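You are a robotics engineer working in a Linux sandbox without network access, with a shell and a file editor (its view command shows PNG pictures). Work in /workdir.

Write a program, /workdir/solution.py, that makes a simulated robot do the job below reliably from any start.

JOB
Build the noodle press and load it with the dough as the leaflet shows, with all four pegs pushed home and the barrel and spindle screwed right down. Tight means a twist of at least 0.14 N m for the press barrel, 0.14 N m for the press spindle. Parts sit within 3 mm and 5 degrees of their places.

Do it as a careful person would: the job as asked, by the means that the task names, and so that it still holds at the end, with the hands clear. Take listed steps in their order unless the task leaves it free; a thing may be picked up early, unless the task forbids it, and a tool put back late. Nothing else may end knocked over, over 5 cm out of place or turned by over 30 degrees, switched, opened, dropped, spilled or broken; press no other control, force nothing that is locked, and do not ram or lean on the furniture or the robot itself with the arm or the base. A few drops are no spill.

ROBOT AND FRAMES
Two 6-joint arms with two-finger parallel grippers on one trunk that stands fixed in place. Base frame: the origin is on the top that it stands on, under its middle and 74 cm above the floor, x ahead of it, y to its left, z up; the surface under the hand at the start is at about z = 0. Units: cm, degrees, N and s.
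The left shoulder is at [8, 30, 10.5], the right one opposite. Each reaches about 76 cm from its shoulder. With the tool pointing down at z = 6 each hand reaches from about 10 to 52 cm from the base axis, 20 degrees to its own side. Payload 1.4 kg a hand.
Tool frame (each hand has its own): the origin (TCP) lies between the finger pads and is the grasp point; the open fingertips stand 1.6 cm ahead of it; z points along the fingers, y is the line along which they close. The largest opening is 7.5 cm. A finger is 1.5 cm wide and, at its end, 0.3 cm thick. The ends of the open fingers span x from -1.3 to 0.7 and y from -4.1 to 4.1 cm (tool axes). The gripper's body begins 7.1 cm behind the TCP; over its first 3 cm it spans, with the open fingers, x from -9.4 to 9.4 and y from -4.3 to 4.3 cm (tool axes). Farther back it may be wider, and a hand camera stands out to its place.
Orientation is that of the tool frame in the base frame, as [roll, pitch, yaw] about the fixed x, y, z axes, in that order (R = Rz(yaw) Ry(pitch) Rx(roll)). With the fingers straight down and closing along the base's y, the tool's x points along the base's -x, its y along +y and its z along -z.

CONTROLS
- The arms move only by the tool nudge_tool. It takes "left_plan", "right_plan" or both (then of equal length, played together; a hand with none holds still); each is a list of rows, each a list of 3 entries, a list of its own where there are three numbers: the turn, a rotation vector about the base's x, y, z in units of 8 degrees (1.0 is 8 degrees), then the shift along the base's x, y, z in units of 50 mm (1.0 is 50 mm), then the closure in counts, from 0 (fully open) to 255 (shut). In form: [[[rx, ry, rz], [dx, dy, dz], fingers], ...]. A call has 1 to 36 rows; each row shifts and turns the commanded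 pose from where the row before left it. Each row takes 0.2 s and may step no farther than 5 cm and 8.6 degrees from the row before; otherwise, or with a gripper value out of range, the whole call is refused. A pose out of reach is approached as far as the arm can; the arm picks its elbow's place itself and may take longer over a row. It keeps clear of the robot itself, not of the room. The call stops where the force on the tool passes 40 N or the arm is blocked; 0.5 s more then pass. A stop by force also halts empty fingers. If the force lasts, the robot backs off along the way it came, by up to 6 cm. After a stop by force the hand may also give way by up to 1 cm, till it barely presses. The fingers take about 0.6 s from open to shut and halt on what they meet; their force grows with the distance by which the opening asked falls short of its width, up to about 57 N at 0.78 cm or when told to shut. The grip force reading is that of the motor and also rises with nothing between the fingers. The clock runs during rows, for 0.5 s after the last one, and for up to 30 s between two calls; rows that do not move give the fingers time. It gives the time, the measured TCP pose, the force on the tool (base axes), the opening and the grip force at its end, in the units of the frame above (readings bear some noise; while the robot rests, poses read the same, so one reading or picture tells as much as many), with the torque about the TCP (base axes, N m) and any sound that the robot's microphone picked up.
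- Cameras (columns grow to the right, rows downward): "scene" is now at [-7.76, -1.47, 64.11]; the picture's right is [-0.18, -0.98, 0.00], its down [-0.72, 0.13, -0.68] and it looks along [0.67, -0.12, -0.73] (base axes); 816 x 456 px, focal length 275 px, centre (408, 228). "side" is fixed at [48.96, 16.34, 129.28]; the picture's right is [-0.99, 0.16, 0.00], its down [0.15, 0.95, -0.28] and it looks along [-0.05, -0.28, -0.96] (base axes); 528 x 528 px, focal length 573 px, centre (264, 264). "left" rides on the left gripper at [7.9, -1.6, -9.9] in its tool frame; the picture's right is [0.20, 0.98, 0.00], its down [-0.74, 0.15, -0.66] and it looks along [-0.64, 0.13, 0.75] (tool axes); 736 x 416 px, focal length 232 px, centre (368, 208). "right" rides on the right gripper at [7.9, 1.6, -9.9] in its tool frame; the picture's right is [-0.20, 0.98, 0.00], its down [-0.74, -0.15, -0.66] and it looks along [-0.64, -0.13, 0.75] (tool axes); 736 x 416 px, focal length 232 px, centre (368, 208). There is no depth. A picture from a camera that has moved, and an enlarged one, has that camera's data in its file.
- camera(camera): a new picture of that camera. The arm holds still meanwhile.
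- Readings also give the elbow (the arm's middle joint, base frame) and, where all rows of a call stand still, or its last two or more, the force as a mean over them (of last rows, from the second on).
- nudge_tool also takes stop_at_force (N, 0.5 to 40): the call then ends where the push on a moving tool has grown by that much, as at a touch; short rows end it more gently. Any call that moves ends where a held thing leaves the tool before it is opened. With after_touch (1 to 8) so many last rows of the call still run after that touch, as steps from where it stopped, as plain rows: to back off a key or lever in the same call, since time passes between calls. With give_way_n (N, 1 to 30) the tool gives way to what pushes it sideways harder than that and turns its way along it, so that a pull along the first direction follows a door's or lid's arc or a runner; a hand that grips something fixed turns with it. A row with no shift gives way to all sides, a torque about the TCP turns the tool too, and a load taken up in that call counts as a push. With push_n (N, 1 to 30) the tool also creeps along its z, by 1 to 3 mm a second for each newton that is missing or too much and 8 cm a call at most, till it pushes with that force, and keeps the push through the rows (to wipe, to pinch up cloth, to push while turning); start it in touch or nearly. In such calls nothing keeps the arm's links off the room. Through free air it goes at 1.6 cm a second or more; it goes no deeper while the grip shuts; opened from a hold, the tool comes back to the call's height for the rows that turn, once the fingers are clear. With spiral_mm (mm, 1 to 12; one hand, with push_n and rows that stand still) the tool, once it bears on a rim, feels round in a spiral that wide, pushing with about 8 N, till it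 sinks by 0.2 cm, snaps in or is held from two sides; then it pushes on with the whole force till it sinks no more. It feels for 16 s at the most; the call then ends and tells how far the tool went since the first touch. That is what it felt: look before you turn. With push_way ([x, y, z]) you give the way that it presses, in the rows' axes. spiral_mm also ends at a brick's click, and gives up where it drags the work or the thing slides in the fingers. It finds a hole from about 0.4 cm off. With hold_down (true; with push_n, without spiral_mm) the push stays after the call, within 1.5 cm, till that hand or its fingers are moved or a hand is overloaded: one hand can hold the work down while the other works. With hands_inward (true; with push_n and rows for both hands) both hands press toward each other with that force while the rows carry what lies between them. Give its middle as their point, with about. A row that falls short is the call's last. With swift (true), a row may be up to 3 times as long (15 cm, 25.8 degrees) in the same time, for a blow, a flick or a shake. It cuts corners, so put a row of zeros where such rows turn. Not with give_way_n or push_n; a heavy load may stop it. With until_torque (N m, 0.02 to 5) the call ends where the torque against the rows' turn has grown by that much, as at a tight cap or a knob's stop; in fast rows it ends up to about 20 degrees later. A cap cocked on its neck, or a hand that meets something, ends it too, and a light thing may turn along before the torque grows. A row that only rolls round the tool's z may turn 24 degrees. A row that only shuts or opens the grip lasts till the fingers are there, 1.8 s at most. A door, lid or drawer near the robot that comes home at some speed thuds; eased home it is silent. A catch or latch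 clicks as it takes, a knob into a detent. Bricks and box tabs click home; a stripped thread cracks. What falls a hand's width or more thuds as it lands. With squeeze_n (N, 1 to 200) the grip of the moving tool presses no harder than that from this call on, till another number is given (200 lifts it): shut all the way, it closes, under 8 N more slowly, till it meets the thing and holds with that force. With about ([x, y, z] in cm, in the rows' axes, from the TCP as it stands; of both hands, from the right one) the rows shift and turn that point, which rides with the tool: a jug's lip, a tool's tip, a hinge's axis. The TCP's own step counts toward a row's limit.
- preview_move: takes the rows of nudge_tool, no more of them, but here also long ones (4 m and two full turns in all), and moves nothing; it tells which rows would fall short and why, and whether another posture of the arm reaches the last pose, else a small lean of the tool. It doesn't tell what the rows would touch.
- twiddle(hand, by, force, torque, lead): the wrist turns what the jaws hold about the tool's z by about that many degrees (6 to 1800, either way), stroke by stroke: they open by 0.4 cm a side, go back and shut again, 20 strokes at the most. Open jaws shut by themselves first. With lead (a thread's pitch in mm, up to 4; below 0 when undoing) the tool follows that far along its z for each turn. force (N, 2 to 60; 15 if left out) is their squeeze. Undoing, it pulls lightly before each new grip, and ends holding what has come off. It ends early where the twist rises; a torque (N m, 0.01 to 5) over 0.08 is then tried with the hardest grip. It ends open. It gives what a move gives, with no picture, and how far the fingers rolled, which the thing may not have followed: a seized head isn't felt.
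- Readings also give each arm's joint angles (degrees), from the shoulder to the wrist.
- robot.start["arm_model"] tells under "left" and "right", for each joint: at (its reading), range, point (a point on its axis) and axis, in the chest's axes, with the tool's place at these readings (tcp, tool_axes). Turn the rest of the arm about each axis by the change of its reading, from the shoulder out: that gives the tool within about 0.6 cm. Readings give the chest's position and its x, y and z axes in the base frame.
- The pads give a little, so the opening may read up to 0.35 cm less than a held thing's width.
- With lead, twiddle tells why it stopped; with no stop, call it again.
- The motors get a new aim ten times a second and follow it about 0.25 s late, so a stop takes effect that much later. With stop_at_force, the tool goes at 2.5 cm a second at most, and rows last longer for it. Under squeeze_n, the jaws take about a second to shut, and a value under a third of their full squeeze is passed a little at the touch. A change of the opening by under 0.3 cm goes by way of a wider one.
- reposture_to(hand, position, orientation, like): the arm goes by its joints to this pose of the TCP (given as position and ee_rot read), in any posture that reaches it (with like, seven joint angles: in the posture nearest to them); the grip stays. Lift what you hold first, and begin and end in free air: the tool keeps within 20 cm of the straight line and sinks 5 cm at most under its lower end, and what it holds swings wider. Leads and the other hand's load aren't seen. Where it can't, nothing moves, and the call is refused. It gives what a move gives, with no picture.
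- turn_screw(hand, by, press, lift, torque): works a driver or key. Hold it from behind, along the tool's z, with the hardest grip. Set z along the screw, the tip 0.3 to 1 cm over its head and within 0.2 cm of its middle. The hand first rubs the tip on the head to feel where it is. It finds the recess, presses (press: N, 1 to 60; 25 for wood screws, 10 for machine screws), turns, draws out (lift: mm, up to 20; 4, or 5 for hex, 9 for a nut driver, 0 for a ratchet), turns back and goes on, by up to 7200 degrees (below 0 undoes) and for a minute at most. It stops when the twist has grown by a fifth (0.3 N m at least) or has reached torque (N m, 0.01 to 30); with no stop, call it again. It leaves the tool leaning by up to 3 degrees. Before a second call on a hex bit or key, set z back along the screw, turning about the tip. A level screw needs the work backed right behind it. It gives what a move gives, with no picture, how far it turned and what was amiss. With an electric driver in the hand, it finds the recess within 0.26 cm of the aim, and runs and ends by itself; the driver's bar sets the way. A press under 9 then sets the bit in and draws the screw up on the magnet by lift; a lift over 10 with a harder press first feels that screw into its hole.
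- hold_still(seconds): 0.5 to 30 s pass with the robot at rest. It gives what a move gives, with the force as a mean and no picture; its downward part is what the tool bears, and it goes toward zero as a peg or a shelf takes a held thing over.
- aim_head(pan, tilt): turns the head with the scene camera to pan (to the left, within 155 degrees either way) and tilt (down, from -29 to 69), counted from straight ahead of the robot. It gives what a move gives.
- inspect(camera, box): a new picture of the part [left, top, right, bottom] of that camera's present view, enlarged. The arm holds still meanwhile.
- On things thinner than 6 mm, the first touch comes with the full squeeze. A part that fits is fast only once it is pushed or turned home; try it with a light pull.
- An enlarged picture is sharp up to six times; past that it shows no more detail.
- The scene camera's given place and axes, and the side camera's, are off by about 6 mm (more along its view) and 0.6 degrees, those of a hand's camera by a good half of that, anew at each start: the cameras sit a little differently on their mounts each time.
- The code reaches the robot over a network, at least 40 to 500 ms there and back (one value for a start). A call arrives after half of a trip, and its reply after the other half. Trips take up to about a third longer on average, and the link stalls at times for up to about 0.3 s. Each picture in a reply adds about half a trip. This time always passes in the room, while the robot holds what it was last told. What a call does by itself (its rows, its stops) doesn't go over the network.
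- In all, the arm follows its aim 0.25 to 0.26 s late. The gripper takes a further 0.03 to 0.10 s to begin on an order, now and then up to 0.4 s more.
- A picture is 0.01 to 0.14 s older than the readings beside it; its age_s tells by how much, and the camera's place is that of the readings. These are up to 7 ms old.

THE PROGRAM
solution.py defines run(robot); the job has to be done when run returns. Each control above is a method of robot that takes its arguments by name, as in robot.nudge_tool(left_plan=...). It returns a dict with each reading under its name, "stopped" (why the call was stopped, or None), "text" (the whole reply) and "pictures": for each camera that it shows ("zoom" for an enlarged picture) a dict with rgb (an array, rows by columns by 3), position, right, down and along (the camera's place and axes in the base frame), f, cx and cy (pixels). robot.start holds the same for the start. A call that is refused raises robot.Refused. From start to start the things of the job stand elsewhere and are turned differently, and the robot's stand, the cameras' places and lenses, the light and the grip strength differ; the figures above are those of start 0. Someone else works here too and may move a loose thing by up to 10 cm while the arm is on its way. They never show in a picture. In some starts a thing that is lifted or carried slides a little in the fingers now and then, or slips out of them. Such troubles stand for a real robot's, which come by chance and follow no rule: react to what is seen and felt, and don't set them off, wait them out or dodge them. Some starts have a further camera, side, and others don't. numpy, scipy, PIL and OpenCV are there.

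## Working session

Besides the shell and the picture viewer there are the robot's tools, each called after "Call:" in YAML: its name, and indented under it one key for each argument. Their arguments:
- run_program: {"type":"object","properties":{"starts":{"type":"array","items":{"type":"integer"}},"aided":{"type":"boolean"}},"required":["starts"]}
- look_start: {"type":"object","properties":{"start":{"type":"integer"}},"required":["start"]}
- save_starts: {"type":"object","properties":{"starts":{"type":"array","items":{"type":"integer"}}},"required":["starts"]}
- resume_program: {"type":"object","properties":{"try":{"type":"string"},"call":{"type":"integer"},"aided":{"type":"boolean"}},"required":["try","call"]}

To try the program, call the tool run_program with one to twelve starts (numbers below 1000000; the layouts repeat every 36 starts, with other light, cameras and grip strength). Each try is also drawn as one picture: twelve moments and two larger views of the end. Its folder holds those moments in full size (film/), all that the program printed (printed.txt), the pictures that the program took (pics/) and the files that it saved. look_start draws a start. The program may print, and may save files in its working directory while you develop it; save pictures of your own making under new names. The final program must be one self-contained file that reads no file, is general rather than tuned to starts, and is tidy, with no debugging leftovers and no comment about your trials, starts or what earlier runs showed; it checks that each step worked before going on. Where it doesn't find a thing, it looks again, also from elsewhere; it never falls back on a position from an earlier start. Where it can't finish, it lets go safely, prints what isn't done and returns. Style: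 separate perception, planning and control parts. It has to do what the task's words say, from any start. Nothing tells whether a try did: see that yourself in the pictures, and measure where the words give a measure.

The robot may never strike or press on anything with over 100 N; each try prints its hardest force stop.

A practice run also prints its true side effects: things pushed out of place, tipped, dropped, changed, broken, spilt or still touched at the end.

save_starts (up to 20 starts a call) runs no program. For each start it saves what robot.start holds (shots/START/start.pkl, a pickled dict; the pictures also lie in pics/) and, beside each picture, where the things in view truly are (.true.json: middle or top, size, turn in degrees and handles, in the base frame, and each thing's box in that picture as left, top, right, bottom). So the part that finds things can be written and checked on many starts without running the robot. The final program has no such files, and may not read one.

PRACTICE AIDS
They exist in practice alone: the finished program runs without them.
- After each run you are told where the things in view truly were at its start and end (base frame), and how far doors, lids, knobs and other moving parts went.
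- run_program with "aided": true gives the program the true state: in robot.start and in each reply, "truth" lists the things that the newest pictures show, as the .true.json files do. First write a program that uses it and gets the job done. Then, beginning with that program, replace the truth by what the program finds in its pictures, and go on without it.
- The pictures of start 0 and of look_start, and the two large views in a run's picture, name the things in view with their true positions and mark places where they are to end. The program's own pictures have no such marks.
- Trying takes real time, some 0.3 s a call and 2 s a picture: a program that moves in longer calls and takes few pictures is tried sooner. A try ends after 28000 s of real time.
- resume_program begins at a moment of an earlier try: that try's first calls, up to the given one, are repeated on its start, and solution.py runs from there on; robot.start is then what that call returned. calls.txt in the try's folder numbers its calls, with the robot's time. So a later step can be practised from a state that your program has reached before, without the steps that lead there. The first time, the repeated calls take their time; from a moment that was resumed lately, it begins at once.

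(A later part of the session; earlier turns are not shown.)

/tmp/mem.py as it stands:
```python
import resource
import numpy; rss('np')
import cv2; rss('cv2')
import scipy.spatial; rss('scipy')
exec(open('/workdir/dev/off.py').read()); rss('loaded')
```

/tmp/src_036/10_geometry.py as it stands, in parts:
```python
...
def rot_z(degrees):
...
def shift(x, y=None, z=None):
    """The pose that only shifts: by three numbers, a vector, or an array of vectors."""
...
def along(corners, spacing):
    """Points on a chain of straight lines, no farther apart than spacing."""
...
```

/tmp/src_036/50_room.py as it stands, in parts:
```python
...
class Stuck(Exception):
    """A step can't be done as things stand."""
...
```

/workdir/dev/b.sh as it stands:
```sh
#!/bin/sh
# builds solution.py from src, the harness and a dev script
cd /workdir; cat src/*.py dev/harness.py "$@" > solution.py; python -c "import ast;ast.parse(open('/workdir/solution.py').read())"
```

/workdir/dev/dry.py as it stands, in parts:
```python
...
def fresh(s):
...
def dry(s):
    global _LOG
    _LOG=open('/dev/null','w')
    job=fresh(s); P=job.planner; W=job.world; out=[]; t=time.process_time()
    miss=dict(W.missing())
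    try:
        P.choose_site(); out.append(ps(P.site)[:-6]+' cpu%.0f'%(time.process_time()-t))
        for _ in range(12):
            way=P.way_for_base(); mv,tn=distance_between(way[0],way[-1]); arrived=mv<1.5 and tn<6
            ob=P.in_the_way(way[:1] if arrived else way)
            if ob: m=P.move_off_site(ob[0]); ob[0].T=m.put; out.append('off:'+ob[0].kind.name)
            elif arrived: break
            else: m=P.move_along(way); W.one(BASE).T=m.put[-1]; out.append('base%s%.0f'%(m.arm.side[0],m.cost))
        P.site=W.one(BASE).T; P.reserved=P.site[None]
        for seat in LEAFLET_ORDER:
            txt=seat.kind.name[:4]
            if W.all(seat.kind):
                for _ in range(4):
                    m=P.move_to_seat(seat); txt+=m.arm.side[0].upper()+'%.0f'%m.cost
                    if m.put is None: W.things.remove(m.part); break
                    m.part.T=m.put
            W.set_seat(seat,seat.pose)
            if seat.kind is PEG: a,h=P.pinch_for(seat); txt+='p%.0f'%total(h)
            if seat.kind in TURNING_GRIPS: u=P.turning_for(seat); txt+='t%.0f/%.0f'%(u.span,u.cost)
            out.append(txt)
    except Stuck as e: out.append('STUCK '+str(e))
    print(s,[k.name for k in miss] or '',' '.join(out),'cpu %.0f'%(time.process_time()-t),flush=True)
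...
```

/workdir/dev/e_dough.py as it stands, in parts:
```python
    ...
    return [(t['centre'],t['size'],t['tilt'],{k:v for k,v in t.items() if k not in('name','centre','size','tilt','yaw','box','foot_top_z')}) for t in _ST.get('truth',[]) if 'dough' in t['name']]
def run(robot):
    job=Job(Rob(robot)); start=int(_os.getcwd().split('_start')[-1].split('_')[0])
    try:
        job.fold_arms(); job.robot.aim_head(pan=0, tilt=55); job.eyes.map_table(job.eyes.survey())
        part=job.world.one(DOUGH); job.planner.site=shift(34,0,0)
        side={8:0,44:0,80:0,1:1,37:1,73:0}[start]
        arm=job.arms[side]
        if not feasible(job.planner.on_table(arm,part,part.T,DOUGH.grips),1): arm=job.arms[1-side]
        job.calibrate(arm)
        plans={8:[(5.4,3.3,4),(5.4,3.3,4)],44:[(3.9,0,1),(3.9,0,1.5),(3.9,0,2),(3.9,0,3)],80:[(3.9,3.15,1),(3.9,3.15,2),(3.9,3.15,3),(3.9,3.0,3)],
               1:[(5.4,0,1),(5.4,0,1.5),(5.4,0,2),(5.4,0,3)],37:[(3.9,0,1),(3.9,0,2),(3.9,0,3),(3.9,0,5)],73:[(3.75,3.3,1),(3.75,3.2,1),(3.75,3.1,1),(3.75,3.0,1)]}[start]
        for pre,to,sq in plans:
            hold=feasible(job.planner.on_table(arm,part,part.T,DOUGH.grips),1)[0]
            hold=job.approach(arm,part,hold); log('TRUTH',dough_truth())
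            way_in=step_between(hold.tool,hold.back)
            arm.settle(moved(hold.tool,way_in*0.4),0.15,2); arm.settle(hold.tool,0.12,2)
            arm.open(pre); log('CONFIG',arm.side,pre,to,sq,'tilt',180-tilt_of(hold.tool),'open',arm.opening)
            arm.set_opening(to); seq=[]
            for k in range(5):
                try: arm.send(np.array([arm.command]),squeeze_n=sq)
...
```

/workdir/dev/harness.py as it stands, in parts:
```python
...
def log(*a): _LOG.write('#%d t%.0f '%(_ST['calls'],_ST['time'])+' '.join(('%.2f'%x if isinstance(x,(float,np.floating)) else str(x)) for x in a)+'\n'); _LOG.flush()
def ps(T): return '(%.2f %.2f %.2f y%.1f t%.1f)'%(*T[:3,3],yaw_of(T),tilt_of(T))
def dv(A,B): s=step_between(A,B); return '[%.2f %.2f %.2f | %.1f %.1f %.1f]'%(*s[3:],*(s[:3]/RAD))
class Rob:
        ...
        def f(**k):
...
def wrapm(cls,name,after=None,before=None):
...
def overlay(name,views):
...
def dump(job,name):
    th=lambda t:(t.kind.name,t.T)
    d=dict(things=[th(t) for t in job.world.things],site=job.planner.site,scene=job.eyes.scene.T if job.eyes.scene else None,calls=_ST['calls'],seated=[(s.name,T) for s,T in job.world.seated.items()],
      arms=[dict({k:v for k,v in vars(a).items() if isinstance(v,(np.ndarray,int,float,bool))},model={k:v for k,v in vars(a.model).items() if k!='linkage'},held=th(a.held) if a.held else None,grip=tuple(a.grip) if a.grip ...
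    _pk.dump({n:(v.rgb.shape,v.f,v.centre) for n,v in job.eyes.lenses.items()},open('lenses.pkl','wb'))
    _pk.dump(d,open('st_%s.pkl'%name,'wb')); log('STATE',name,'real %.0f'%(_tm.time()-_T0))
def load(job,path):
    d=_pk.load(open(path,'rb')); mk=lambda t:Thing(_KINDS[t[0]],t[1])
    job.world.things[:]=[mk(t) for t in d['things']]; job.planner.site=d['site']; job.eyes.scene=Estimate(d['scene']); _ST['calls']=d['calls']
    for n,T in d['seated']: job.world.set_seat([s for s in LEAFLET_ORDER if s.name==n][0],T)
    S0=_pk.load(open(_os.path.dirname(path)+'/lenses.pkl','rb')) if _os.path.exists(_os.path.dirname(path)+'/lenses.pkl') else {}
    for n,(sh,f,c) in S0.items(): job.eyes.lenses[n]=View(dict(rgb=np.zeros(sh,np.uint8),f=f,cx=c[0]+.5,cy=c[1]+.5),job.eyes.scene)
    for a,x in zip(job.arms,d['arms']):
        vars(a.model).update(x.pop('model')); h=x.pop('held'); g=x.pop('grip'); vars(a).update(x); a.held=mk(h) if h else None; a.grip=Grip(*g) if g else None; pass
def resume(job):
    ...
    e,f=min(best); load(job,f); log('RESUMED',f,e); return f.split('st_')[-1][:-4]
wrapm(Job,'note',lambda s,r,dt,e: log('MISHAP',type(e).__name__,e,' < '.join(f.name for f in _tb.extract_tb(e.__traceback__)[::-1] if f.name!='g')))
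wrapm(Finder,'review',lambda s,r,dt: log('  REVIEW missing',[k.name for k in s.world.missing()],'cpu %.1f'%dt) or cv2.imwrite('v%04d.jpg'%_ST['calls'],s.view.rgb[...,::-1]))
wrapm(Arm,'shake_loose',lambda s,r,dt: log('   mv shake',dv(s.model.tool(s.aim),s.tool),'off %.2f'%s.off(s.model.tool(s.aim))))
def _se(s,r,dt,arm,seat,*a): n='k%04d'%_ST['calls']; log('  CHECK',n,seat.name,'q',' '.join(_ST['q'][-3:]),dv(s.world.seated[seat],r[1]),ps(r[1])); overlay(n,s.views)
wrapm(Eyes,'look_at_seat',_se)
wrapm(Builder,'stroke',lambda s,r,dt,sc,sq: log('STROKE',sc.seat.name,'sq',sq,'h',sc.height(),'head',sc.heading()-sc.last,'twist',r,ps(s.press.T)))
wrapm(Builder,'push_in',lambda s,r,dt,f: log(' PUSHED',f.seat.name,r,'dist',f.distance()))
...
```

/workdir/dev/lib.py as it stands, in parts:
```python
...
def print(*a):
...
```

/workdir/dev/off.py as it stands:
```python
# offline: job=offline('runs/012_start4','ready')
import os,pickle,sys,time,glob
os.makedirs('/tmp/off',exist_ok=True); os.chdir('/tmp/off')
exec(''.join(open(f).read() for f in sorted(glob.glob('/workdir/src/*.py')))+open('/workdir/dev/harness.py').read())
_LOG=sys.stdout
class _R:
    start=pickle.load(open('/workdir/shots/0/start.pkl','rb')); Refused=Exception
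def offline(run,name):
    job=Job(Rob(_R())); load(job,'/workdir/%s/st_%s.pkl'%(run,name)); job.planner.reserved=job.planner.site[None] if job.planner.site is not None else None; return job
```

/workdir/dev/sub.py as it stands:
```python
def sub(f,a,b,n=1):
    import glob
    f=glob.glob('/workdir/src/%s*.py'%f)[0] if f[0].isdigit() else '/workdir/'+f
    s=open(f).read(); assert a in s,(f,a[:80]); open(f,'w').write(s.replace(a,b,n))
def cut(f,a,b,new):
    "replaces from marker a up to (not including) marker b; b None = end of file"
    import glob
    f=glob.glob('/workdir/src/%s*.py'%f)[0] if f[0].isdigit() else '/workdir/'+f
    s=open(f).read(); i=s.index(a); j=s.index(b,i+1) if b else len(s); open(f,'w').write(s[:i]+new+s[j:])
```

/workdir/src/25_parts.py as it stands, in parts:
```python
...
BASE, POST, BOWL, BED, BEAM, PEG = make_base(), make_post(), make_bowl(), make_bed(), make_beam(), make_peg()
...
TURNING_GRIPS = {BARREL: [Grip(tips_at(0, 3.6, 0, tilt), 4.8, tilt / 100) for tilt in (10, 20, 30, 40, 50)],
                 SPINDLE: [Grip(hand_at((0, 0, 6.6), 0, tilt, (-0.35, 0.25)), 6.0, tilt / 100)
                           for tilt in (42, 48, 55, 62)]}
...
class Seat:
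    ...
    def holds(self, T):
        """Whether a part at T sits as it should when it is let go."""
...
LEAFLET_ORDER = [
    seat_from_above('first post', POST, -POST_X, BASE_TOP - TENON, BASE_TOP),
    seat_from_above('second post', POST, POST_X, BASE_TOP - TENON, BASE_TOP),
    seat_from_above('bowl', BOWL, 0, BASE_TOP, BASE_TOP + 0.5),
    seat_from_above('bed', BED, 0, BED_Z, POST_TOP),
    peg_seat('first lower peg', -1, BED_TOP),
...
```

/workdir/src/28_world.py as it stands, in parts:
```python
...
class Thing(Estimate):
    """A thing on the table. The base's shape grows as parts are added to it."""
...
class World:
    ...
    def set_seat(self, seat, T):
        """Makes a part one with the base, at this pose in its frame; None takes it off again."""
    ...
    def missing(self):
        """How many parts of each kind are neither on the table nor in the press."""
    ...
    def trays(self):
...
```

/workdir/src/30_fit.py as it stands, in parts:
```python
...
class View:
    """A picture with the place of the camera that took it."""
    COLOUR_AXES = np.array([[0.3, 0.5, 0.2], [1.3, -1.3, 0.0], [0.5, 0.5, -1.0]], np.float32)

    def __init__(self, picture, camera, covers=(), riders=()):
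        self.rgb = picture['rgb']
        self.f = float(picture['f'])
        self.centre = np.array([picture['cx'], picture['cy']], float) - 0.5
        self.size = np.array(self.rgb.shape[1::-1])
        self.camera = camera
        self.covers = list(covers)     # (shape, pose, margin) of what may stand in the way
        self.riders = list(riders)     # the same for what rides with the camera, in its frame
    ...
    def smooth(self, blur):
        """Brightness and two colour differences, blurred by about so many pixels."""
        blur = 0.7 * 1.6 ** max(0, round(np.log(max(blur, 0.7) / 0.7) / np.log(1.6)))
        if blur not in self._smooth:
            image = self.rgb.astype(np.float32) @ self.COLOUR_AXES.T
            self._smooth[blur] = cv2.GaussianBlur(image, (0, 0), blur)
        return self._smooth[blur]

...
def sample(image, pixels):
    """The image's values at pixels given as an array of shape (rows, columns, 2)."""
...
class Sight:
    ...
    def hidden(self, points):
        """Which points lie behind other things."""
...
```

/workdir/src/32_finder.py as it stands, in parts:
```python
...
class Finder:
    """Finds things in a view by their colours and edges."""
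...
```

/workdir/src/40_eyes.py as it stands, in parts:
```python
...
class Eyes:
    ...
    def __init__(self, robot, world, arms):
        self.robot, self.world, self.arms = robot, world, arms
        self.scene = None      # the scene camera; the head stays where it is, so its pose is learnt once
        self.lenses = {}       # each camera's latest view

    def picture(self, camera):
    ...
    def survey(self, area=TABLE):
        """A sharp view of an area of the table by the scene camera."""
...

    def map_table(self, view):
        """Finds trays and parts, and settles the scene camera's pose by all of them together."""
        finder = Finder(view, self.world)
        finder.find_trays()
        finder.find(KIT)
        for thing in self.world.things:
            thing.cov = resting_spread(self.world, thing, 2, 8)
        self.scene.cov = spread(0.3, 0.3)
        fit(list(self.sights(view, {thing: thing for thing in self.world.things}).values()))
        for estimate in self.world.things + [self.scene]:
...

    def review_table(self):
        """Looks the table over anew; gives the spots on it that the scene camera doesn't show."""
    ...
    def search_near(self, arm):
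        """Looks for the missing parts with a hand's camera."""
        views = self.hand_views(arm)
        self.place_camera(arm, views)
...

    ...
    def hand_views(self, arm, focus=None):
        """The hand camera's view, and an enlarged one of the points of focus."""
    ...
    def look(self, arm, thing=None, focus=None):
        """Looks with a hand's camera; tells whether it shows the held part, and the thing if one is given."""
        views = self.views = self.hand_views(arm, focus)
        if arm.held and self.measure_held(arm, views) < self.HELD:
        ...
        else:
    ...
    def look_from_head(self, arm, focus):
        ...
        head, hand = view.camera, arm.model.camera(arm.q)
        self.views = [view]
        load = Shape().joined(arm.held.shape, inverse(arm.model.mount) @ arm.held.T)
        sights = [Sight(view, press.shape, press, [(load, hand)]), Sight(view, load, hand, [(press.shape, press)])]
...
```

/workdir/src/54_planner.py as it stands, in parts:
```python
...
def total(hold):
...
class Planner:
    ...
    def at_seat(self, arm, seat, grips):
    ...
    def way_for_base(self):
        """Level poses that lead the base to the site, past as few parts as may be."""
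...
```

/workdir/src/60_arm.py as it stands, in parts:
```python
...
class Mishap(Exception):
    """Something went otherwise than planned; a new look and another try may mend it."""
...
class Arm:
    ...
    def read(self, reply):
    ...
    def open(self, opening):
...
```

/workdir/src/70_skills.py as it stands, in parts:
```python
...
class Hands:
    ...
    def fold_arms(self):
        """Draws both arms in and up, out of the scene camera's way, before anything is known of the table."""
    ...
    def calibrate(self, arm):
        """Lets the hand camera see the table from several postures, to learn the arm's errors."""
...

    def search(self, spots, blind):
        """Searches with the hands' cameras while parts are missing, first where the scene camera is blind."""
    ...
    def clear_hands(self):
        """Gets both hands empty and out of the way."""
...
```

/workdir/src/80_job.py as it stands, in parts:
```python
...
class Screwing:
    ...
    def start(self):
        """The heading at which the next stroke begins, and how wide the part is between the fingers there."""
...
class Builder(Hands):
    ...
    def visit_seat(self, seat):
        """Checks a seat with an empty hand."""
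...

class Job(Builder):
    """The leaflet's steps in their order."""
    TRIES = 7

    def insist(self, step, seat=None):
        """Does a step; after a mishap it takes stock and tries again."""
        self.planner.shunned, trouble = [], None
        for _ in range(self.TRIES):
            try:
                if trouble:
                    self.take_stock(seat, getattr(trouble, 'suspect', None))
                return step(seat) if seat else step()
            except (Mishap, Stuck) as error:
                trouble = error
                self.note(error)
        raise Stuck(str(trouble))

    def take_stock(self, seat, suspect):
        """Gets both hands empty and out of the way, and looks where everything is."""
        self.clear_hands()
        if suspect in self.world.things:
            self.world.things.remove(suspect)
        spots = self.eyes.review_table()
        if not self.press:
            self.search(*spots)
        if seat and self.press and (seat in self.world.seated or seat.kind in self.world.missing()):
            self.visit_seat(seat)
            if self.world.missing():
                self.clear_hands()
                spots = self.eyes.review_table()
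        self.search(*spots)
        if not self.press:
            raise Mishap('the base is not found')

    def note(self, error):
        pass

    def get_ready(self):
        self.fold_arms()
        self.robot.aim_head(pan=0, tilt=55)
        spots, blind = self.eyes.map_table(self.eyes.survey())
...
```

```bash
cd /workdir; ls -t dev | head -20; cat dev/f9.py | head -40; ls runs/036_start2 | head -30; ls runs/036_start2/pics | head -20; sed -n 75,280p src/30_fit.py
```

```text
e_dough.py
r1.py
harness.py
r5.py
r4.py
r2.py
dry.py
t7.py
r3.py
k.py
l.sh
sub.py
t6.py
off.py
t5.py
b.sh
det2.py
det.py
t4.py
t3.py
exec(open('/workdir/dev/maps.py').read().split("if __name__")[0]); exec(L('25','30')); exec(open('/workdir/dev/pfit.py').read())
np.set_printoptions(precision=2,suppress=True,linewidth=200)
D=dict(rim=1.41,w=.41,hx=8.01,hy=2.81,hc=11.,hh=2.7,bx=2.21,bcx=7.5,bcy=12.,lw=21.,lh=30.1,lean=15.)
def mk(d):
    S={}
    for n in ('frame tray','fittings tray'):
        s=Shape(1.); 
        for k in (-1,1):
            for w in (0,d['w']): s.line([k*(13-w),-15,d['rim']],[k*(13-w),15,d['rim']]); s.line([-11,k*(17-w),d['rim']],[11,k*(17-w),d['rim']])
        s.spacing=.4
        if n[1]=='r': s.loft([(.5,d['hx'],d['hy']),(d['hh'],d['hx'],d['hy'])],shift(0,d['hc'],0))
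        else: s.loft([(.5,d['bx'],d['bx']),(3.1,d['bx'],d['bx'])],shift(d['bcx'],d['bcy'],0)); s.ring(.8,3.1,2,shift(d['bcx'],d['bcy'],0))
        S[n]=s
    s=Shape(1.); s.loft([(0,.05,d['lw']),(d['lh'],.05,d['lw'])],rot_y(d['lean'])); S['leaf']=s
    return S
S=make({**DIM,'p_s1':8.1,'pitch':8.0}); items=[]
for st in (12,14,18,5):
    d='/workdir/runs/007_start%d/'%st; tr=pickle.load(open(d+'start.pkl','rb'))['truth']
    pics={n:pickle.load(open(d+'sc_%s.pkl'%n,'rb'))['pic'] for n in S}
    cam=Estimate(camT(pics['base']),spread(.6,.6)); c0=cam.T.copy()
    V={n:View(p,cam) for n,p in pics.items()}; sights=[]
    for t in tr:
        n=t['name'].split()[-1]
        if n in S: sights.append(Sight(V[n],S[n],Estimate(true_pose(t),spread([.01,.01,.3],[.03,.03,.01 if n!='post' else .03]))))
    s=sights[0]; s.trace(); sh,sc=EdgeMap(s.view,3).best_shift([s],50)
    cam.T=cam.T@rot_y(-sh[0]/s.view.f/RAD)@rot_x(sh[1]/s.view.f/RAD)
    fit(sights,(.8,.4,.2,.1),{cam:c0}); cam.cov=None
    wide=View(pickle.load(open(d+'scene.pkl','rb'))['pic'],cam)
    for t in tr:
        if 'tray' in t['name']:
            e=Estimate(true_pose(t),spread([.01,.01,.3],[.03,.03,.01])); items+=[(v,t['name'],e) for v in ([wide,V['bed'],V['beam']] if 'fra' in t['name'] else [wide])]
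    if st==12: W=wide; print(wide.on_plane([[414,182],[565,162],[531,184]],0),wide.on_plane([[531,184]],3.1),wide.eye); C=[[403,55],[575,40]]
    if st==18: print(wide.on_plane([[1255-816,178],[1440-816,177],[1000-816,128],[1250-816,123],[1445-816,123],[1570-816,320]],0)); W2=wide
for w,b,c in ((W,[[414,182],[565,162]],[[403,55],[575,40]]),(W2,[[439,178],[624,177]],[[442,34],[650,30]])):
    B=w.on_plane(b,0); u=unit(B[1]-B[0])
    for p,r in zip(B,w.rays(c)): k=(p-w.eye)@u/(r@u); print('top',w.eye+k*r)
d,ss=pfit(items,mk,D,[k for k in D if k[0]!='l'],(1.,.6,.3,.2),sd=.6)
sheet([draw(ss[k].view,ss) for k in (0,2,4,5)],2,'/workdir/pics/a.png')
calls.txt
film
film.png
head_base.pkl
head_s00.pkl
head_s01.pkl
head_s02.pkl
head_s03.pkl
head_s04.pkl
k0017.jpg
k0019.jpg
k0021.jpg
k0023.jpg
k0027.jpg
k0029.jpg
k0031.jpg
k0033.jpg
k0045.jpg
k0058.jpg
k0062.jpg
k0070.jpg
k0074.jpg
k0088.jpg
k0092.jpg
k0100.jpg
k0104.jpg
k0112.jpg
k0116.jpg
k0125.jpg
k0128.jpg
000_left.json
000_left.png
000_right.json
000_right.png
000_scene.json
000_scene.png
000_side.json
000_side.png
010_scene.json
010_scene.png
011_zoom.json
011_zoom.png
012_zoom.json
012_zoom.png
013_zoom.json
013_zoom.png
014_zoom.json
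014_zoom.png
015_zoom.json
015_zoom.png
class EdgeMap:
    """Coarse maps of edge strength by direction, for searching a wider area."""
    DIRECTIONS = 8

    def __init__(self, view, cell):
        self.cell = cell
        image = cv2.resize(view.smooth(0.7 * cell), None, fx=1 / cell, fy=1 / cell)
        gx, gy = (cv2.Sobel(image, cv2.CV_32F, *d) / 3 for d in ((1, 0), (0, 1)))
        xx, xy, yy = (gx * gx).sum(2), (gx * gy).sum(2), (gy * gy).sum(2)
        total = np.sqrt(xx + yy)
        maps = []
        for angle in np.arange(self.DIRECTIONS) * np.pi / self.DIRECTIONS:
            c, s = float(np.cos(angle)), float(np.sin(angle))
            aligned = (c * c * xx + 2 * c * s * xy + s * s * yy) / (xx + yy + 1e-3)
            strength = total / (total + 20) * aligned ** 3
            maps.append(np.pad(cv2.GaussianBlur(strength, (0, 0), 0.8) - 0.6 * cv2.GaussianBlur(strength, (0, 0), 4), 1))
        self.maps = np.array(maps)

    def at(self, pixels, tangents):
        """How strong an edge there is at these pixels along these tangents."""
        cells = np.clip((pixels + 0.5) / self.cell + 1, 0, np.array(self.maps.shape[:0:-1]) - 1).astype(int)
        ways = np.round(np.arctan2(tangents[..., 0], -tangents[..., 1]) / np.pi * self.DIRECTIONS).astype(int)
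        return self.maps[ways % self.DIRECTIONS, cells[..., 1], cells[..., 0]]


def sample(image, pixels):
    """The image's values at pixels given as an array of shape (rows, columns, 2)."""
    return cv2.remap(image, pixels.astype(np.float32), None, cv2.INTER_LINEAR, borderMode=cv2.BORDER_REPLICATE)


class Sight:
    """One shape as one view shows it."""
    CONTRAST = 9.0      # a step of so many grey levels counts as half an edge

    def __init__(self, view, shape, pose, others=()):
        self.view, self.shape, self.pose = view, shape, pose
        self.others = others           # (shape, estimate) of fitted things that may hide this one

    def trace(self):
        """Works out which edge points are in sight, and their normals in the picture."""
        view, T = self.view, self.pose.T
        eye = apply(inverse(T), view.eye)
        points, tangents, weights = self.shape.edges(eye)
        world = apply(T, points)
        pixels = view.project(world)
        along = view.project(world + 0.1 * tangents @ T[:3, :3].T) - pixels
        stretch = np.linalg.norm(along, axis=1) * view.local(world)[:, 2] / (0.1 * view.f)
        keep = np.flatnonzero(view.inside(pixels) & (view.local(world)[:, 2] > 2) & (stretch > 0.15))
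        keep = keep[~self.shape.hides(eye, points[keep])]
        keep = keep[~self.hidden(world[keep])]
        self.points, self.pixels = points[keep], pixels[keep]
        self.along = unit(along[keep])
        self.normals = self.along[:, ::-1] * [-1, 1]
        outline = self.shape.on_outline(eye, self.points, tangents[keep])
        self.weights = np.where(outline, 1.0, 0.6 * weights[keep]) * np.minimum(stretch[keep] + 0.2, 1)
        self.support = np.zeros(len(keep))
        return len(keep)

    def hidden(self, points):
        """Which points lie behind other things."""
        hidden = self.view.covered(points)
        for shape, other in self.others:
            back = inverse(other.T)
            hidden |= shape.hides(apply(back, self.view.eye), apply(back, points))
        return hidden

    def search(self, reach):
        """Finds the three strongest edges within reach (pixels) across each point."""
        step = max(reach / 8, 0.6)
        count = int(np.ceil(reach / step)) + 3
        offsets = np.arange(-count, count + 1) * step
        image = self.view.smooth(step * 0.8)
        line = self.pixels[:, None] + offsets[None, :, None] * self.normals[:, None]
        values = sum(sample(image, line + k * max(step, 1.5) * self.along[:, None]) for k in (-1, 0, 1)) / 3
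        rise = np.linalg.norm(values[:, 4:] + values[:, 3:-1] - values[:, 1:-3] - values[:, :-4], axis=2) / 2
        left, mid, right = rise[:, :-2], rise[:, 1:-1], rise[:, 2:]
        peaks = np.where((mid >= left) & (mid > right), mid, 0)
        fine = 0.5 * (left - right) / np.minimum(left - 2 * mid + right, -1e-3)
        best = np.argsort(-peaks, axis=1)[:, :3]
        found = np.take_along_axis(peaks, best, 1)
        self.offsets = np.take_along_axis(offsets[3:-3] + np.clip(fine, -0.5, 0.5) * step, best, 1)
        self.strengths = (found / (found + self.CONTRAST)) ** 2

    def equations(self, sigma):
        """Residuals, their weights, and their gradients with respect to the world points."""
        view = self.view
        world = apply(self.pose.T, self.points)
        local = view.local(world)
        residuals = np.sum((view.project(world) - self.pixels) * self.normals, 1)[:, None] - self.offsets
        likely = self.strengths * np.exp(-0.5 * (residuals / sigma) ** 2)
        share = likely / (likely.sum(1, keepdims=True) + 0.08)
        self.support = share.sum(1)
        residual = (share * residuals).sum(1) / np.maximum(self.support, 1e-9)
        slope = np.c_[self.normals, -np.sum(self.normals * local[:, :2], 1) / local[:, 2]] * view.f / local[:, 2:]
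        return world, residual, self.weights * self.support, slope @ view.camera.T[:3, :3].T

    def quality(self):
        """The share of the outline and of the marked edges that the picture bears out."""
        if self.weights.sum() < 6:
            return 0.0
        return float(self.weights @ self.support / self.weights.sum())

    def scale(self):
        return self.view.pixels_per_cm(apply(self.pose.T, self.shape.vertices().mean(0)))


def fit(sights, reaches=(0.4, 0.2, 0.1), priors=None):
    """Moves the unknown poses of things and cameras till the models lie on the pictures' edges.

    Each estimate ends with its new covariance. priors maps an estimate to the pose that it
    is expected at, if that is not where it begins."""
    unknown = []
    for sight in sights:
        for estimate in (sight.pose, sight.view.camera):
            if estimate.cov is not None and estimate not in unknown:
                unknown.append(estimate)
    slot = {estimate: slice(6 * k, 6 * k + 6) for k, estimate in enumerate(unknown)}
    expected = {estimate: (priors or {}).get(estimate, estimate.T).copy() for estimate in unknown}
    stiffness = {estimate: np.linalg.inv(estimate.cov) for estimate in unknown}
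    size = 6 * len(unknown)
    H = None
    for stage, reach in enumerate(reaches):
        seen = [sight for sight in sights if sight.trace()]
        pixels = [max(reach * sight.scale(), 2.4 + 1.2 * (len(reaches) - 1 - stage)) for sight in seen]
        for sight, span in zip(seen, pixels):
            sight.search(span)
        for share in (0.6, 0.45, 0.35, 0.3):
            H, g = np.zeros((size, size)), np.zeros(size)
            for estimate in unknown:
                H[slot[estimate], slot[estimate]] = stiffness[estimate]
                g[slot[estimate]] = stiffness[estimate] @ step_between(expected[estimate], estimate.T)
            for sight, span in zip(seen, pixels):
                world, residual, weight, slope = sight.equations(share * span)
                J = np.zeros((len(world), size))
                for estimate, sign in ((sight.pose, 1), (sight.view.camera, -1)):
                    if estimate in slot:
                        J[:, slot[estimate]] = sign * np.c_[np.cross(world - estimate.T[:3, 3], slope), slope]
                weight = weight / (0.9 ** 2 + (0.04 * sight.scale()) ** 2)
                H += J.T @ (J * weight[:, None])
                g += J.T @ (weight * residual)
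            if size:
                step = -np.linalg.solve(H, g)
                for estimate in unknown:
                    estimate.T = moved(estimate.T, step[slot[estimate]])
    if size:
        cov = np.linalg.inv(H)
        for estimate in unknown:
            estimate.cov = cov[slot[estimate], slot[estimate]]
    return [sight.quality() for sight in sights]


def align(sights, estimate, count=1200):
    """Searches all that its covariance allows for the pose of a camera or thing that lays the sights on edges."""
    sights = [sight for sight in sights if sight.trace()]
    if not sights:
        return
    view, random = sights[0].view, np.random.default_rng(0)
    points = np.concatenate([apply(sight.pose.T, sight.points) for sight in sights])
    tangents, weights = (np.concatenate([getattr(sight, name) for sight in sights]) for name in ('along', 'weights'))
    chosen = random.permutation(len(points))[:350]
    points, tangents, weights = points[chosen], tangents[chosen], weights[chosen]
    root = np.linalg.cholesky(estimate.cov)

    def pixels(draws):
        motions = moved(estimate.T, draws @ root.T) @ inverse(estimate.T)
        return view.project(apply(inverse(motions) if estimate is view.camera else motions, points))

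    draws = np.r_[np.zeros((1, 6)), 1.2 * random.normal(size=(count, 6))]
    scatter = np.median(np.linalg.norm(pixels(draws[:50]) - view.project(points), axis=-1))
    for width in (0.45, 0.3, 0.2, 0.12, 0.07):
        edges = view.edge_map(np.clip(0.3 * width * scatter, 1.5, 8))
        score = edges.at(pixels(draws), tangents) @ weights / (weights.sum() + 10) - 0.002 * np.sum(draws ** 2, 1)
        best = draws[np.argsort(-score)[:count // 30]]
        draws = np.r_[best, np.repeat(best, 12, 0) + width * random.normal(size=(12 * len(best), 6))]
    estimate.T = moved(estimate.T, root @ best[0])


def find_bar(sights, spindle):
    """Turns the spindle about its axis to where the views show its bar, and fits it there."""
    turns, scores = np.arange(-90, 90, 6), []
    for pose in map(Estimate, spindle.T @ rot_z(turns)):
        bars = [Sight(sight.view, SPINDLE_BAR, pose, [*sight.others, (sight.shape, pose)]) for sight in sights]
        fit(bars, (0.18,))
        scores.append(sum(bar.weights @ (bar.support - 0.4) for bar in bars))
    spindle.T = spindle.T @ rot_z(turns[np.argmax(scores + 3 * (np.abs(turns) < 15))])
    axis = np.r_[spindle.T[:3, 2], 0, 0, 0]
    spindle.cov = spread(0.05, 0.03) + np.outer(axis, axis) * (5 * RAD) ** 2
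    quality = fit(sights, (0.18, 0.09))[-1]
    spindle.cov = None
    return quality


def locate(sights, estimate, doubts, reaches, good=0.74):
    """Fits one thing to its sights; while that fits badly, wider doubts are searched. Gives the quality."""
    start, results = estimate.T, []
    for stage, doubt in enumerate(doubts):
        estimate.T, estimate.cov = start, doubt
        if stage:
            align(sights[-1:], estimate, 400)
        results.append((fit(sights, reaches, {estimate: start})[-1] - 0.02 * stage, estimate.T))
        if results[-1][0] > good:
            break
    quality, estimate.T = max(results, key=lambda result: result[0])
    estimate.cov = None
    fit(sights, reaches[-1:])
    return quality
```

```bash
cd /workdir; cat > /tmp/ed2.py <<'E'
exec(open('/workdir/dev/sub.py').read())
sub('30',"""    COLOUR_AXES = np.array([[0.3, 0.5, 0.2], [1.3, -1.3, 0.0], [0.5, 0.5, -1.0]], np.float32)
""","""    COLOUR_AXES = np.array([[0.3, 0.5, 0.2], [1.3, -1.3, 0.0], [0.5, 0.5, -1.0]])
    FINE = 16      # steps of a smoothed picture in one grey level
""")
sub('30',"""            image = self.rgb.astype(np.float32) @ self.COLOUR_AXES.T
""","""            image = cv2.transform(self.rgb.astype(np.int16), self.FINE * self.COLOUR_AXES)
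""")
sub('30',"cv2.Sobel(image, cv2.CV_32F, *d) / 3 for","cv2.Sobel(image, cv2.CV_32F, *d) / (3 * view.FINE) for")
sub('30',"""        values = sum(sample(image, line + k * max(step, 1.5) * self.along[:, None]) for k in (-1, 0, 1)) / 3
""","""        values = sum(sample(image, line + k * max(step, 1.5) * self.along[:, None]) / (3 * View.FINE) for k in (-1, 0, 1))
""")
sub('30',"self.maps = np.array(maps)","self.maps = np.array(maps, np.float16)")
sub('30',"return self.maps[ways % self.DIRECTIONS, cells[..., 1], cells[..., 0]]","return self.maps[ways % self.DIRECTIONS, cells[..., 1], cells[..., 0]].astype(np.float32)")
E
python /tmp/ed2.py; OMP_NUM_THREADS=1 python /tmp/mem.py; grep -n "smooth(" src/*
```

```text
view 103 peak 107
(1216, 2176, 3)
frame tray 55 78 0.3
fittings tray 56 80 0.2
base 103 121 0.7
bed 103 127 0.5
beam 124 160 0.9
post 124 176 0.6
bowl 124 168 0.2
barrel 123 147 0.1
die 123 159 0.1
spindle 124 176 1.0
dough 124 165 0.3
plunger 123 161 0.1
peg 124 176 0.7
peg 143 195 0.7
peg 143 195 0.7
peg 143 195 0.8
#0 t0   FOUND 13 cpu 13.0
map 343 peak 343
['peg']
src/30_fit.py:53:    def smooth(self, blur):
src/30_fit.py:82:        image = cv2.resize(view.smooth(0.7 * cell), None, fx=1 / cell, fy=1 / cell)
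src/30_fit.py:147:        image = self.view.smooth(step * 0.8)
```

```bash
cd /workdir; grep -l "left the tool" runs/0[23]*/log.txt | while read f; do echo "== $f"; grep -n -B30 "STOPPED.*left the tool" $f | grep "PLAN\|left the tool" | cut -c1-150; done 2>/dev/null | head -90; for s in 0 1 2 3 5 6 7 8 9 10 11 12; do echo -n "$s: "; grep STATE runs/036_start$s/log.txt | tail -1; done
```

```text
== runs/034_start4/log.txt
148:#1066 t2226 STOPPED stopped in row 12 (left hand): the held thing left the tool; the commanded pose is now the measured one
== runs/036_start0/log.txt
258-#258 t581  PLAN left bed (39.29 19.22 0.56 y86.1 t0.2) cost 0.5 grip 29 tool tilt 47 head -19 put None cpu 0.1
267:#266 t600 STOPPED stopped in row 9 (left hand): the held thing left the tool; the commanded pose is now the measured one
== runs/036_start1/log.txt
567-#605 t1523  PLAN right dough (32.32 -24.72 0.39 y-31.0 t0.2) cost 1.7 grip 3 tool tilt 45 head 74 put None cpu 0.1
578:#617 t1555 STOPPED stopped in row 3 (right hand): the held thing left the tool; the commanded pose is now the measured one
579-#617 t1555 MISHAP Mishap stopped in row 3 (right hand): the held thing left the tool; the commanded pose is now the measured one send < shut < pic
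593-#637 t1603  PLAN right dough (4.76 -65.04 0.01 y-43.5 t0.0) cost 1.6 grip 3 tool tilt 45 head -149 put None cpu 0.0
602-#652 t1622  PLAN right dough (28.06 -43.04 -0.05 y-49.5 t0.1) cost 1.7 grip 2 tool tilt 32 head 41 put None cpu 0.1
607:#658 t1649 STOPPED stopped in row 3 (right hand): the held thing left the tool; the commanded pose is now the measured one
== runs/037_start73/log.txt
44:#60 t136 STOPPED stopped in row 1 (left hand): the held thing left the tool; the commanded pose is now the measured one
81:#108 t256 STOPPED stopped in row 1 (left hand): the held thing left the tool; the commanded pose is now the measured one
== runs/037_start8/log.txt
26:#35 t60 STOPPED stopped in row 1 (left hand): the held thing left the tool; the commanded pose is now the measured one
== runs/037_start80/log.txt
44:#61 t114 STOPPED stopped in row 1 (left hand): the held thing left the tool; the commanded pose is now the measured one
62:#84 t162 STOPPED stopped in row 1 (left hand): the held thing left the tool; the commanded pose is now the measured one
0: #859 t1834 STATE s12 real 2522
1: #1016 t2584 STATE t13 real 3010
2: #256 t622 STATE s05 real 1309
3: 5: 6: 7: #67 t179 STATE base real 732
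8: #965 t1996 STATE t13 real 2694
9: 10: #141 t323 STATE s00 real 936
11: 12: 
```

```bash
cd /workdir; cat > /tmp/ed3.py <<'E'
exec(open('/workdir/dev/sub.py').read())
cut('80','class Job(Builder):',None,'''class Job(Builder):
    """The leaflet's steps in their order."""
    TRIES = 7
    TROUBLES = Mishap, Stuck, np.linalg.LinAlgError

    def __init__(self, robot):
        super().__init__(robot)
        self.steps_left = list(LEAFLET_ORDER)

    def insist(self, step, seat=None):
        """Does a step; after a mishap it takes stock and tries again."""
        self.planner.shunned, trouble = [], None
        for _ in range(self.TRIES):
            try:
                if trouble:
                    self.take_stock(seat, getattr(trouble, 'suspect', None))
                return step(seat) if seat else step()
            except self.TROUBLES as error:
                trouble = error
                self.report(error)
        raise Stuck(str(trouble))

    @staticmethod
    def report(trouble):
        print('Taking stock: %s.' % trouble)

    def take_stock(self, seat, suspect):
        """Gets both hands empty and out of the way, and looks where everything is."""
        self.clear_hands()
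        if suspect in self.world.things:
            self.world.things.remove(suspect)
        spots = self.eyes.review_table()
        if not self.press:
            self.search(*spots)
        if seat and self.press and (seat in self.world.seated or seat.kind in self.world.missing()):
            self.visit_seat(seat)
            if self.world.missing():
                self.clear_hands()
                spots = self.eyes.review_table()
        self.search(*spots)
        if not self.press:
            raise Mishap('the base is not found')

    def survey_table(self):
        """Maps the table from the head; gives the spots on it, and which of them are hidden."""
        self.fold_arms()
        for pan, tilt in ((0, 55), (8, 48), (-8, 62)):
            self.robot.aim_head(pan=pan, tilt=tilt)
            spots = self.eyes.map_table()
            if len(self.world.trays()) == 2:
                return spots
        raise Stuck('the trays are not found')

    def get_ready(self):
        spots = self.survey_table()
        self.insist(self.calibrate_arms)
        self.insist(lambda: self.search(*spots))
        self.insist(self.planner.choose_site)

    def build(self):
        self.get_ready()
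        self.insist(self.place_base)
        self.assemble()

    def assemble(self):
        while self.steps_left:
            self.insist(self.do_step, self.steps_left[0])
            del self.steps_left[0]

    def withdraw(self):
        """Sets down what is held and takes both hands away."""
        for _ in range(3):
            try:
                return self.clear_hands()
            except self.TROUBLES as error:
                self.report(error)
        print('The hands could not be taken clear.')
''')
open('/workdir/src/90_run.py','w').write('''

def run(robot):
    job = Job(robot)
    try:
        job.build()
        print('The press is built and loaded.')
    except Job.TROUBLES as trouble:
        print('Giving up: %s.' % trouble)
        print('Not done: %s.' % ', '.join(seat.name for seat in job.steps_left))
    job.withdraw()
''')
sub('80',"""        for _ in range(12):
            way = self.planner.way_for_base()""","""        if not self.press:
            raise Mishap('the base is not found')
        for _ in range(12):
            way = self.planner.way_for_base()""")
sub('70',"""    def search(self, spots, blind):""","""    def calibrate_arms(self):
        for arm in self.arms:
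            self.calibrate(arm)

    def search(self, spots, blind):""")
sub('40',"""    def map_table(self, view):
        \"\"\"Finds trays and parts, and settles the scene camera's pose by all of them together.\"\"\"
        finder = Finder(view, self.world)
""","""    def map_table(self):
        \"\"\"Finds trays and parts afresh, and settles the scene camera's pose by all of them together.\"\"\"
        self.scene, self.world.things = None, []
        view = self.survey()
        finder = Finder(view, self.world)
""")
sub('40',"""        self.lenses = {}       # each camera's latest view
""","""        self.lenses = {camera: View(picture, None) for camera, picture in robot.start['pictures'].items()}
""")
# harness
sub('dev/harness.py',"wrapm(Job,'note',lambda s,r,dt,e: log('MISHAP',type(e).__name__,e,' < '.join(f.name for f in _tb.extract_tb(e.__traceback__)[::-1] if f.name!='g')))",
 "Job.report=staticmethod(lambda e: log('MISHAP',type(e).__name__,e,' < '.join(f.name for f in _tb.extract_tb(e.__traceback__)[::-1] if f.name!='g')))")
cut('dev/harness.py','def _se(s,r,dt,arm,seat,*a)',"wrapm(Builder,'stroke'","""def _se(s,r,dt,arm,seat,place,*a): n='k%04d'%_ST['calls']; log('  CHECK',n,seat.name,'q',' '.join(_ST.get('q',[])[-3:]),*((dv(place,r),ps(r),seat.holds(r)) if r is not None else ('NONE',))); overlay(n,s.views)
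wrapm(Eyes,'look_at_seat',_se)
wrapm(Eyes,'dough_in_barrel',lambda s,r,dt: (log('  CHECK k%04d dough'%_ST['calls'],r),overlay('k%04d'%_ST['calls'],s.views)))
wrapm(Eyes,'hand_views',lambda s,r,dt,*a: setattr(s,'views',r))
wrapm(Eyes,'head_view',lambda s,r,dt,*a: setattr(s,'views',[r]))
""")
sub('dev/harness.py',"seated=[(s.name,T) for s,T in job.world.seated.items()],","seated=[(s.name,T) for s,T in job.world.seated.items()],left=len(job.steps_left),")
sub('dev/harness.py',"    for n,T in d['seated']:","    job.steps_left=LEAFLET_ORDER[14-d.get('left',14-len(d['seated'])):]\n    for n,T in d['seated']:")
sub('40',"views = self.views = self.hand_views(","views = self.hand_views(",2)
sub('40',"        self.views = [view]\n","",2)
E
python /tmp/ed3.py; cat > dev/r1.py <<'E'
Job.TRIES=5
def _id(seat): return LEAFLET_ORDER.index(seat)
wrapm(Builder,'fit_part',lambda s,r,dt,seat: dump(s,'s%02d'%_id(seat)))
for _n in ('push_home','screw_down'): wrapm(Builder,_n,lambda s,r,dt,seat: dump(s,'t%02d'%_id(seat)))
def run(robot):
    job=Job(Rob(robot))
    try:
        at=resume(job)
        if not at:
            job.get_ready(); dump(job,'ready'); at='ready'
        if at=='ready':
            job.insist(job.place_base); dump(job,'base')
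        job.planner.reserved=job.planner.site[None]
        done=len(job.world.seated)
        if at[0]=='s' and (LEAFLET_ORDER[done-1].kind is PEG or LEAFLET_ORDER[done-1].kind in TURNING_GRIPS): done-=1
        job.steps_left=LEAFLET_ORDER[done:]
        job.assemble(); job.withdraw(); log('DONE'); print('DONE')
    except Exception: log(_tb.format_exc()); print(_tb.format_exc()[-100:])
E
grep -n "views" src/40_eyes.py | grep "self.views"; dev/b.sh dev/r1.py; export OMP_NUM_THREADS=1; (python dev/dry.py 0 1 2 3 4 5 6 7 8 9 10 11 12 > /tmp/d1.txt 2>&1 &) ; python dev/dry.py 13 14 15 16 17 18 19 20 21 22 23 24 25 > /tmp/d2.txt 2>&1; sleep 5; cat /tmp/d1.txt /tmp/d2.txt | cut -c1-260
```

```text
0  STUCK there is no place on the table at which the arms can build the press cpu 4
1  STUCK there is no place on the table at which the arms can build the press cpu 4
2  STUCK there is no place on the table at which the arms can build the press cpu 4
3  STUCK there is no place on the table at which the arms can build the press cpu 4
4  STUCK there is no place on the table at which the arms can build the press cpu 4
5  STUCK there is no place on the table at which the arms can build the press cpu 4
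6  STUCK there is no place on the table at which the arms can build the press cpu 3
7  STUCK there is no place on the table at which the arms can build the press cpu 3
8  STUCK there is no place on the table at which the arms can build the press cpu 3
9  STUCK there is no place on the table at which the arms can build the press cpu 4
10  STUCK there is no place on the table at which the arms can build the press cpu 4
11  STUCK there is no place on the table at which the arms can build the press cpu 4
12  STUCK there is no place on the table at which the arms can build the press cpu 4
13  STUCK there is no place on the table at which the arms can build the press cpu 4
14  STUCK there is no place on the table at which the arms can build the press cpu 4
15  STUCK there is no place on the table at which the arms can build the press cpu 4
16  STUCK there is no place on the table at which the arms can build the press cpu 4
17  STUCK there is no place on the table at which the arms can build the press cpu 3
18  STUCK there is no place on the table at which the arms can build the press cpu 4
19  STUCK there is no place on the table at which the arms can build the press cpu 3
20  STUCK there is no place on the table at which the arms can build the press cpu 3
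21  STUCK there is no place on the table at which the arms can build the press cpu 4
22  STUCK there is no place on the table at which the arms can build the press cpu 4
23  STUCK there is no place on the table at which the arms can build the press cpu 4
24  STUCK there is no place on the table at which the arms can build the press cpu 4
25  STUCK there is no place on the table at which the arms can build the press cpu 4
```

```bash
cd /workdir; cat > /tmp/t.py <<'E'
exec(open('/workdir/dev/dry.py').read().split("if __name__")[0])
job=fresh(0); P=job.planner; W=job.world
W.things=W.trays()+[Thing(BASE,shift(34,3,0)@rot_z(94))]
for seat in LEAFLET_ORDER:
    print(seat.name,[np.round([total(h) for h in P.at_seat(a,seat,seat.kind.grips)],1) for a in job.arms] if seat.kind in (PEG,POST) else '')
    W.set_seat(seat,seat.pose)
E
OMP_NUM_THREADS=1 python /tmp/t.py; diff /tmp/src_036/25_parts.py src/25_parts.py; diff /tmp/src_036/52_holds.py src/52_holds.py
```

```text
first post [array([0.8, 1. , 0.2, 0.8]), array([0.7, 1. , 0.1, 0.6])]
second post [array([0.7, 1. , 0.3, inf]), array([0.7, 1. , 0.3, inf])]
bowl 
bed 
first lower peg [array([inf, inf, inf, inf, inf, inf, inf, inf, inf, inf, inf, inf, inf, inf, inf, inf]), array([inf, inf, inf, inf, inf, inf, inf, inf, inf, inf, inf, inf, inf, inf, inf, inf])]
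second lower peg [array([inf, inf, inf, inf, inf, inf, inf, inf, inf, inf, inf, inf, inf, inf, inf, inf]), array([inf, inf, inf, inf, inf, inf, inf, inf, inf, inf, inf, inf, inf, inf, inf, inf])]
die 
barrel 
dough 
plunger 
beam 
first upper peg [array([inf, inf, inf, inf, inf, inf, inf, inf, inf, inf, inf, inf, inf, inf, inf, inf]), array([inf, inf, inf, inf, inf, inf, inf, inf, inf, inf, 3.8, 2.6, 2.4, inf, inf, inf])]
second upper peg [array([inf, inf, inf, inf, inf, inf, inf, inf, inf, inf, inf, inf, inf, 3.8, 2.7, 2.5]), array([inf, inf, inf, inf, inf, inf, inf, inf, inf, inf, inf, inf, inf, inf, inf, inf])]
spindle 
26c26
<     It is gripped with the force squeeze; a soft thing only so far that it gets narrower by give.
---
>     It is gripped with the force squeeze, under which a soft thing gets narrower by up to give.
79,81c79,81
<     grips += [Grip(hand_at((0, 0, z), 90, tilt, (0, -0.3)), 1.6, 2.5, True)
<               for z, tilt in ((16, 50), (12.5, 62), (12.5, 75), (12.5, 90), (16, 90))]
<     grips += [Grip(hand_at((0, 0, 12.5), 0, tilt, (0.2, 1.1)), 3.6, 3 + abs(tilt - 75) / 60, True)
---
>     spare = [Grip(hand_at((0, 0, z), 90, tilt, (0, -0.3)), 1.6, 1.0)
>              for z, tilt in ((16, 50), (12.5, 62), (12.5, 75), (12.5, 90), (16, 90))]
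>     spare += [Grip(hand_at((0, 0, 12.5), 0, tilt, (0.2, 1.1)), 3.6, 1.5 + abs(tilt - 75) / 60)
83c83
<     return Kind('post', shape, 'pale wood', 180, grips, [], [rot_y(90)], weight=1.0)
---
>     return Kind('post', shape, 'pale wood', 180, grips, spare, [rot_y(90)], weight=1.0)
147c147
<     return Kind('dough', shape, 'white', 0, grips, [], [rot_y(90)], weight=0.3, squeeze=4, give=0.3)
---
>     return Kind('dough', shape, 'white', 0, grips, [], [rot_y(90)], weight=0.3, squeeze=1, give=0.5)
170a171
> RACK = shift([(-4.5, 11, 0.6), (4.5, 11, 0.6)])      # where the posts stand in the frame tray's block
208c209
<     and stays in the hand till it is drop cm away."""
---
>     and stays in the hand till it is drop cm away; it may stop short of that by slack."""
210c211
<     def __init__(self, name, kind, pose, entry, travel, drop):
---
>     def __init__(self, name, kind, pose, entry, travel, drop, slack=0.35):
212c213,230
<         self.entry, self.travel, self.drop = entry, travel, drop
---
>         self.entry, self.travel, self.drop, self.slack = entry, travel, drop, slack
> 
>     def offset(self, distance):
>         """The shift from the seat of a part that is so far away; a peg comes down onto the board that it slides on."""
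>         rise = 0.05 + 0.55 * max(distance - self.travel - 0.3, 0) if self.kind is PEG else 0
>         return distance * self.entry + rise * UP
> 
>     def distance(self, T):
>         return (T[:3, 3] - self.pose[:3, 3]) @ self.entry
> 
>     def holds(self, T):
>         """Whether a part at T sits as it should when it is let go."""
>         aside = length(T[:3, 3] - self.pose[:3, 3] - self.distance(T) * self.entry)
>         if self.kind is PEG:
>             return self.distance(T) < 2.6 and aside < 0.55 and distance_between(T, self.pose)[1] < 14
>         if self.kind in TURNING_GRIPS:
>             return self.distance(T) < self.drop + 0.4 and aside < 0.6 and tilt_of(T) < 6
>         return self.distance(T) < 0.25 and aside < 0.45 and tilt_of(T) < 4.5
221c239
<     return Seat(name, PEG, pose, np.array([side, 0.0, 0.0]), 3.2, 2.15)
---
>     return Seat(name, PEG, pose, np.array([side, 0.0, 0.0]), 3.2, 1.2, 1.25)
57,58c57,63
< def lift_for(kind):
<     return {POST: 3.5, BASE: HOVER}.get(kind, 2.5)
---
> def lift_for(kind, T=None, bodies=()):
>     """How far a part is raised when it is taken at T; one that sits in the press has to come clear of it."""
>     least = {POST: 3.5, BASE: HOVER}.get(kind, 2.5)
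>     if T is None or kind is BASE or T[2, 3] < BASE_TOP:
>         return least
>     heights = np.arange(least, 20)
>     return heights[np.argmax(Obstacles(bodies).gap(apply(shift(np.outer(heights, UP)) @ T, kind.skin)) > 0.1)]
77c82,84
<     return best_holds(room, grips, T @ poses, [lift_for(kind) * UP], shunned, extra=extra)
---
>     lift = lift_for(kind, T, bodies)
>     way = np.outer(np.linspace(0, lift, int(lift / 4) + 2)[1:], UP)
>     return best_holds(room, grips, T @ poses, way, shunned, extra=extra)
82,85c89,91
<     entry = press[:3, :3] @ seat.entry
<     T = shift(seat.drop * entry) @ press @ seat.pose
<     span = seat.travel + STANDOFF - seat.drop
<     way = np.outer(np.linspace(0, span, int(span / 4) + 2)[1:], entry)
---
>     T = press @ shift(seat.offset(seat.drop)) @ seat.pose
>     distances = np.linspace(seat.drop, seat.travel + STANDOFF, int((seat.travel - seat.drop) / 4) + 2)[1:]
>     way = [press[:3, :3] @ (seat.offset(distance) - seat.offset(seat.drop)) for distance in distances]
```

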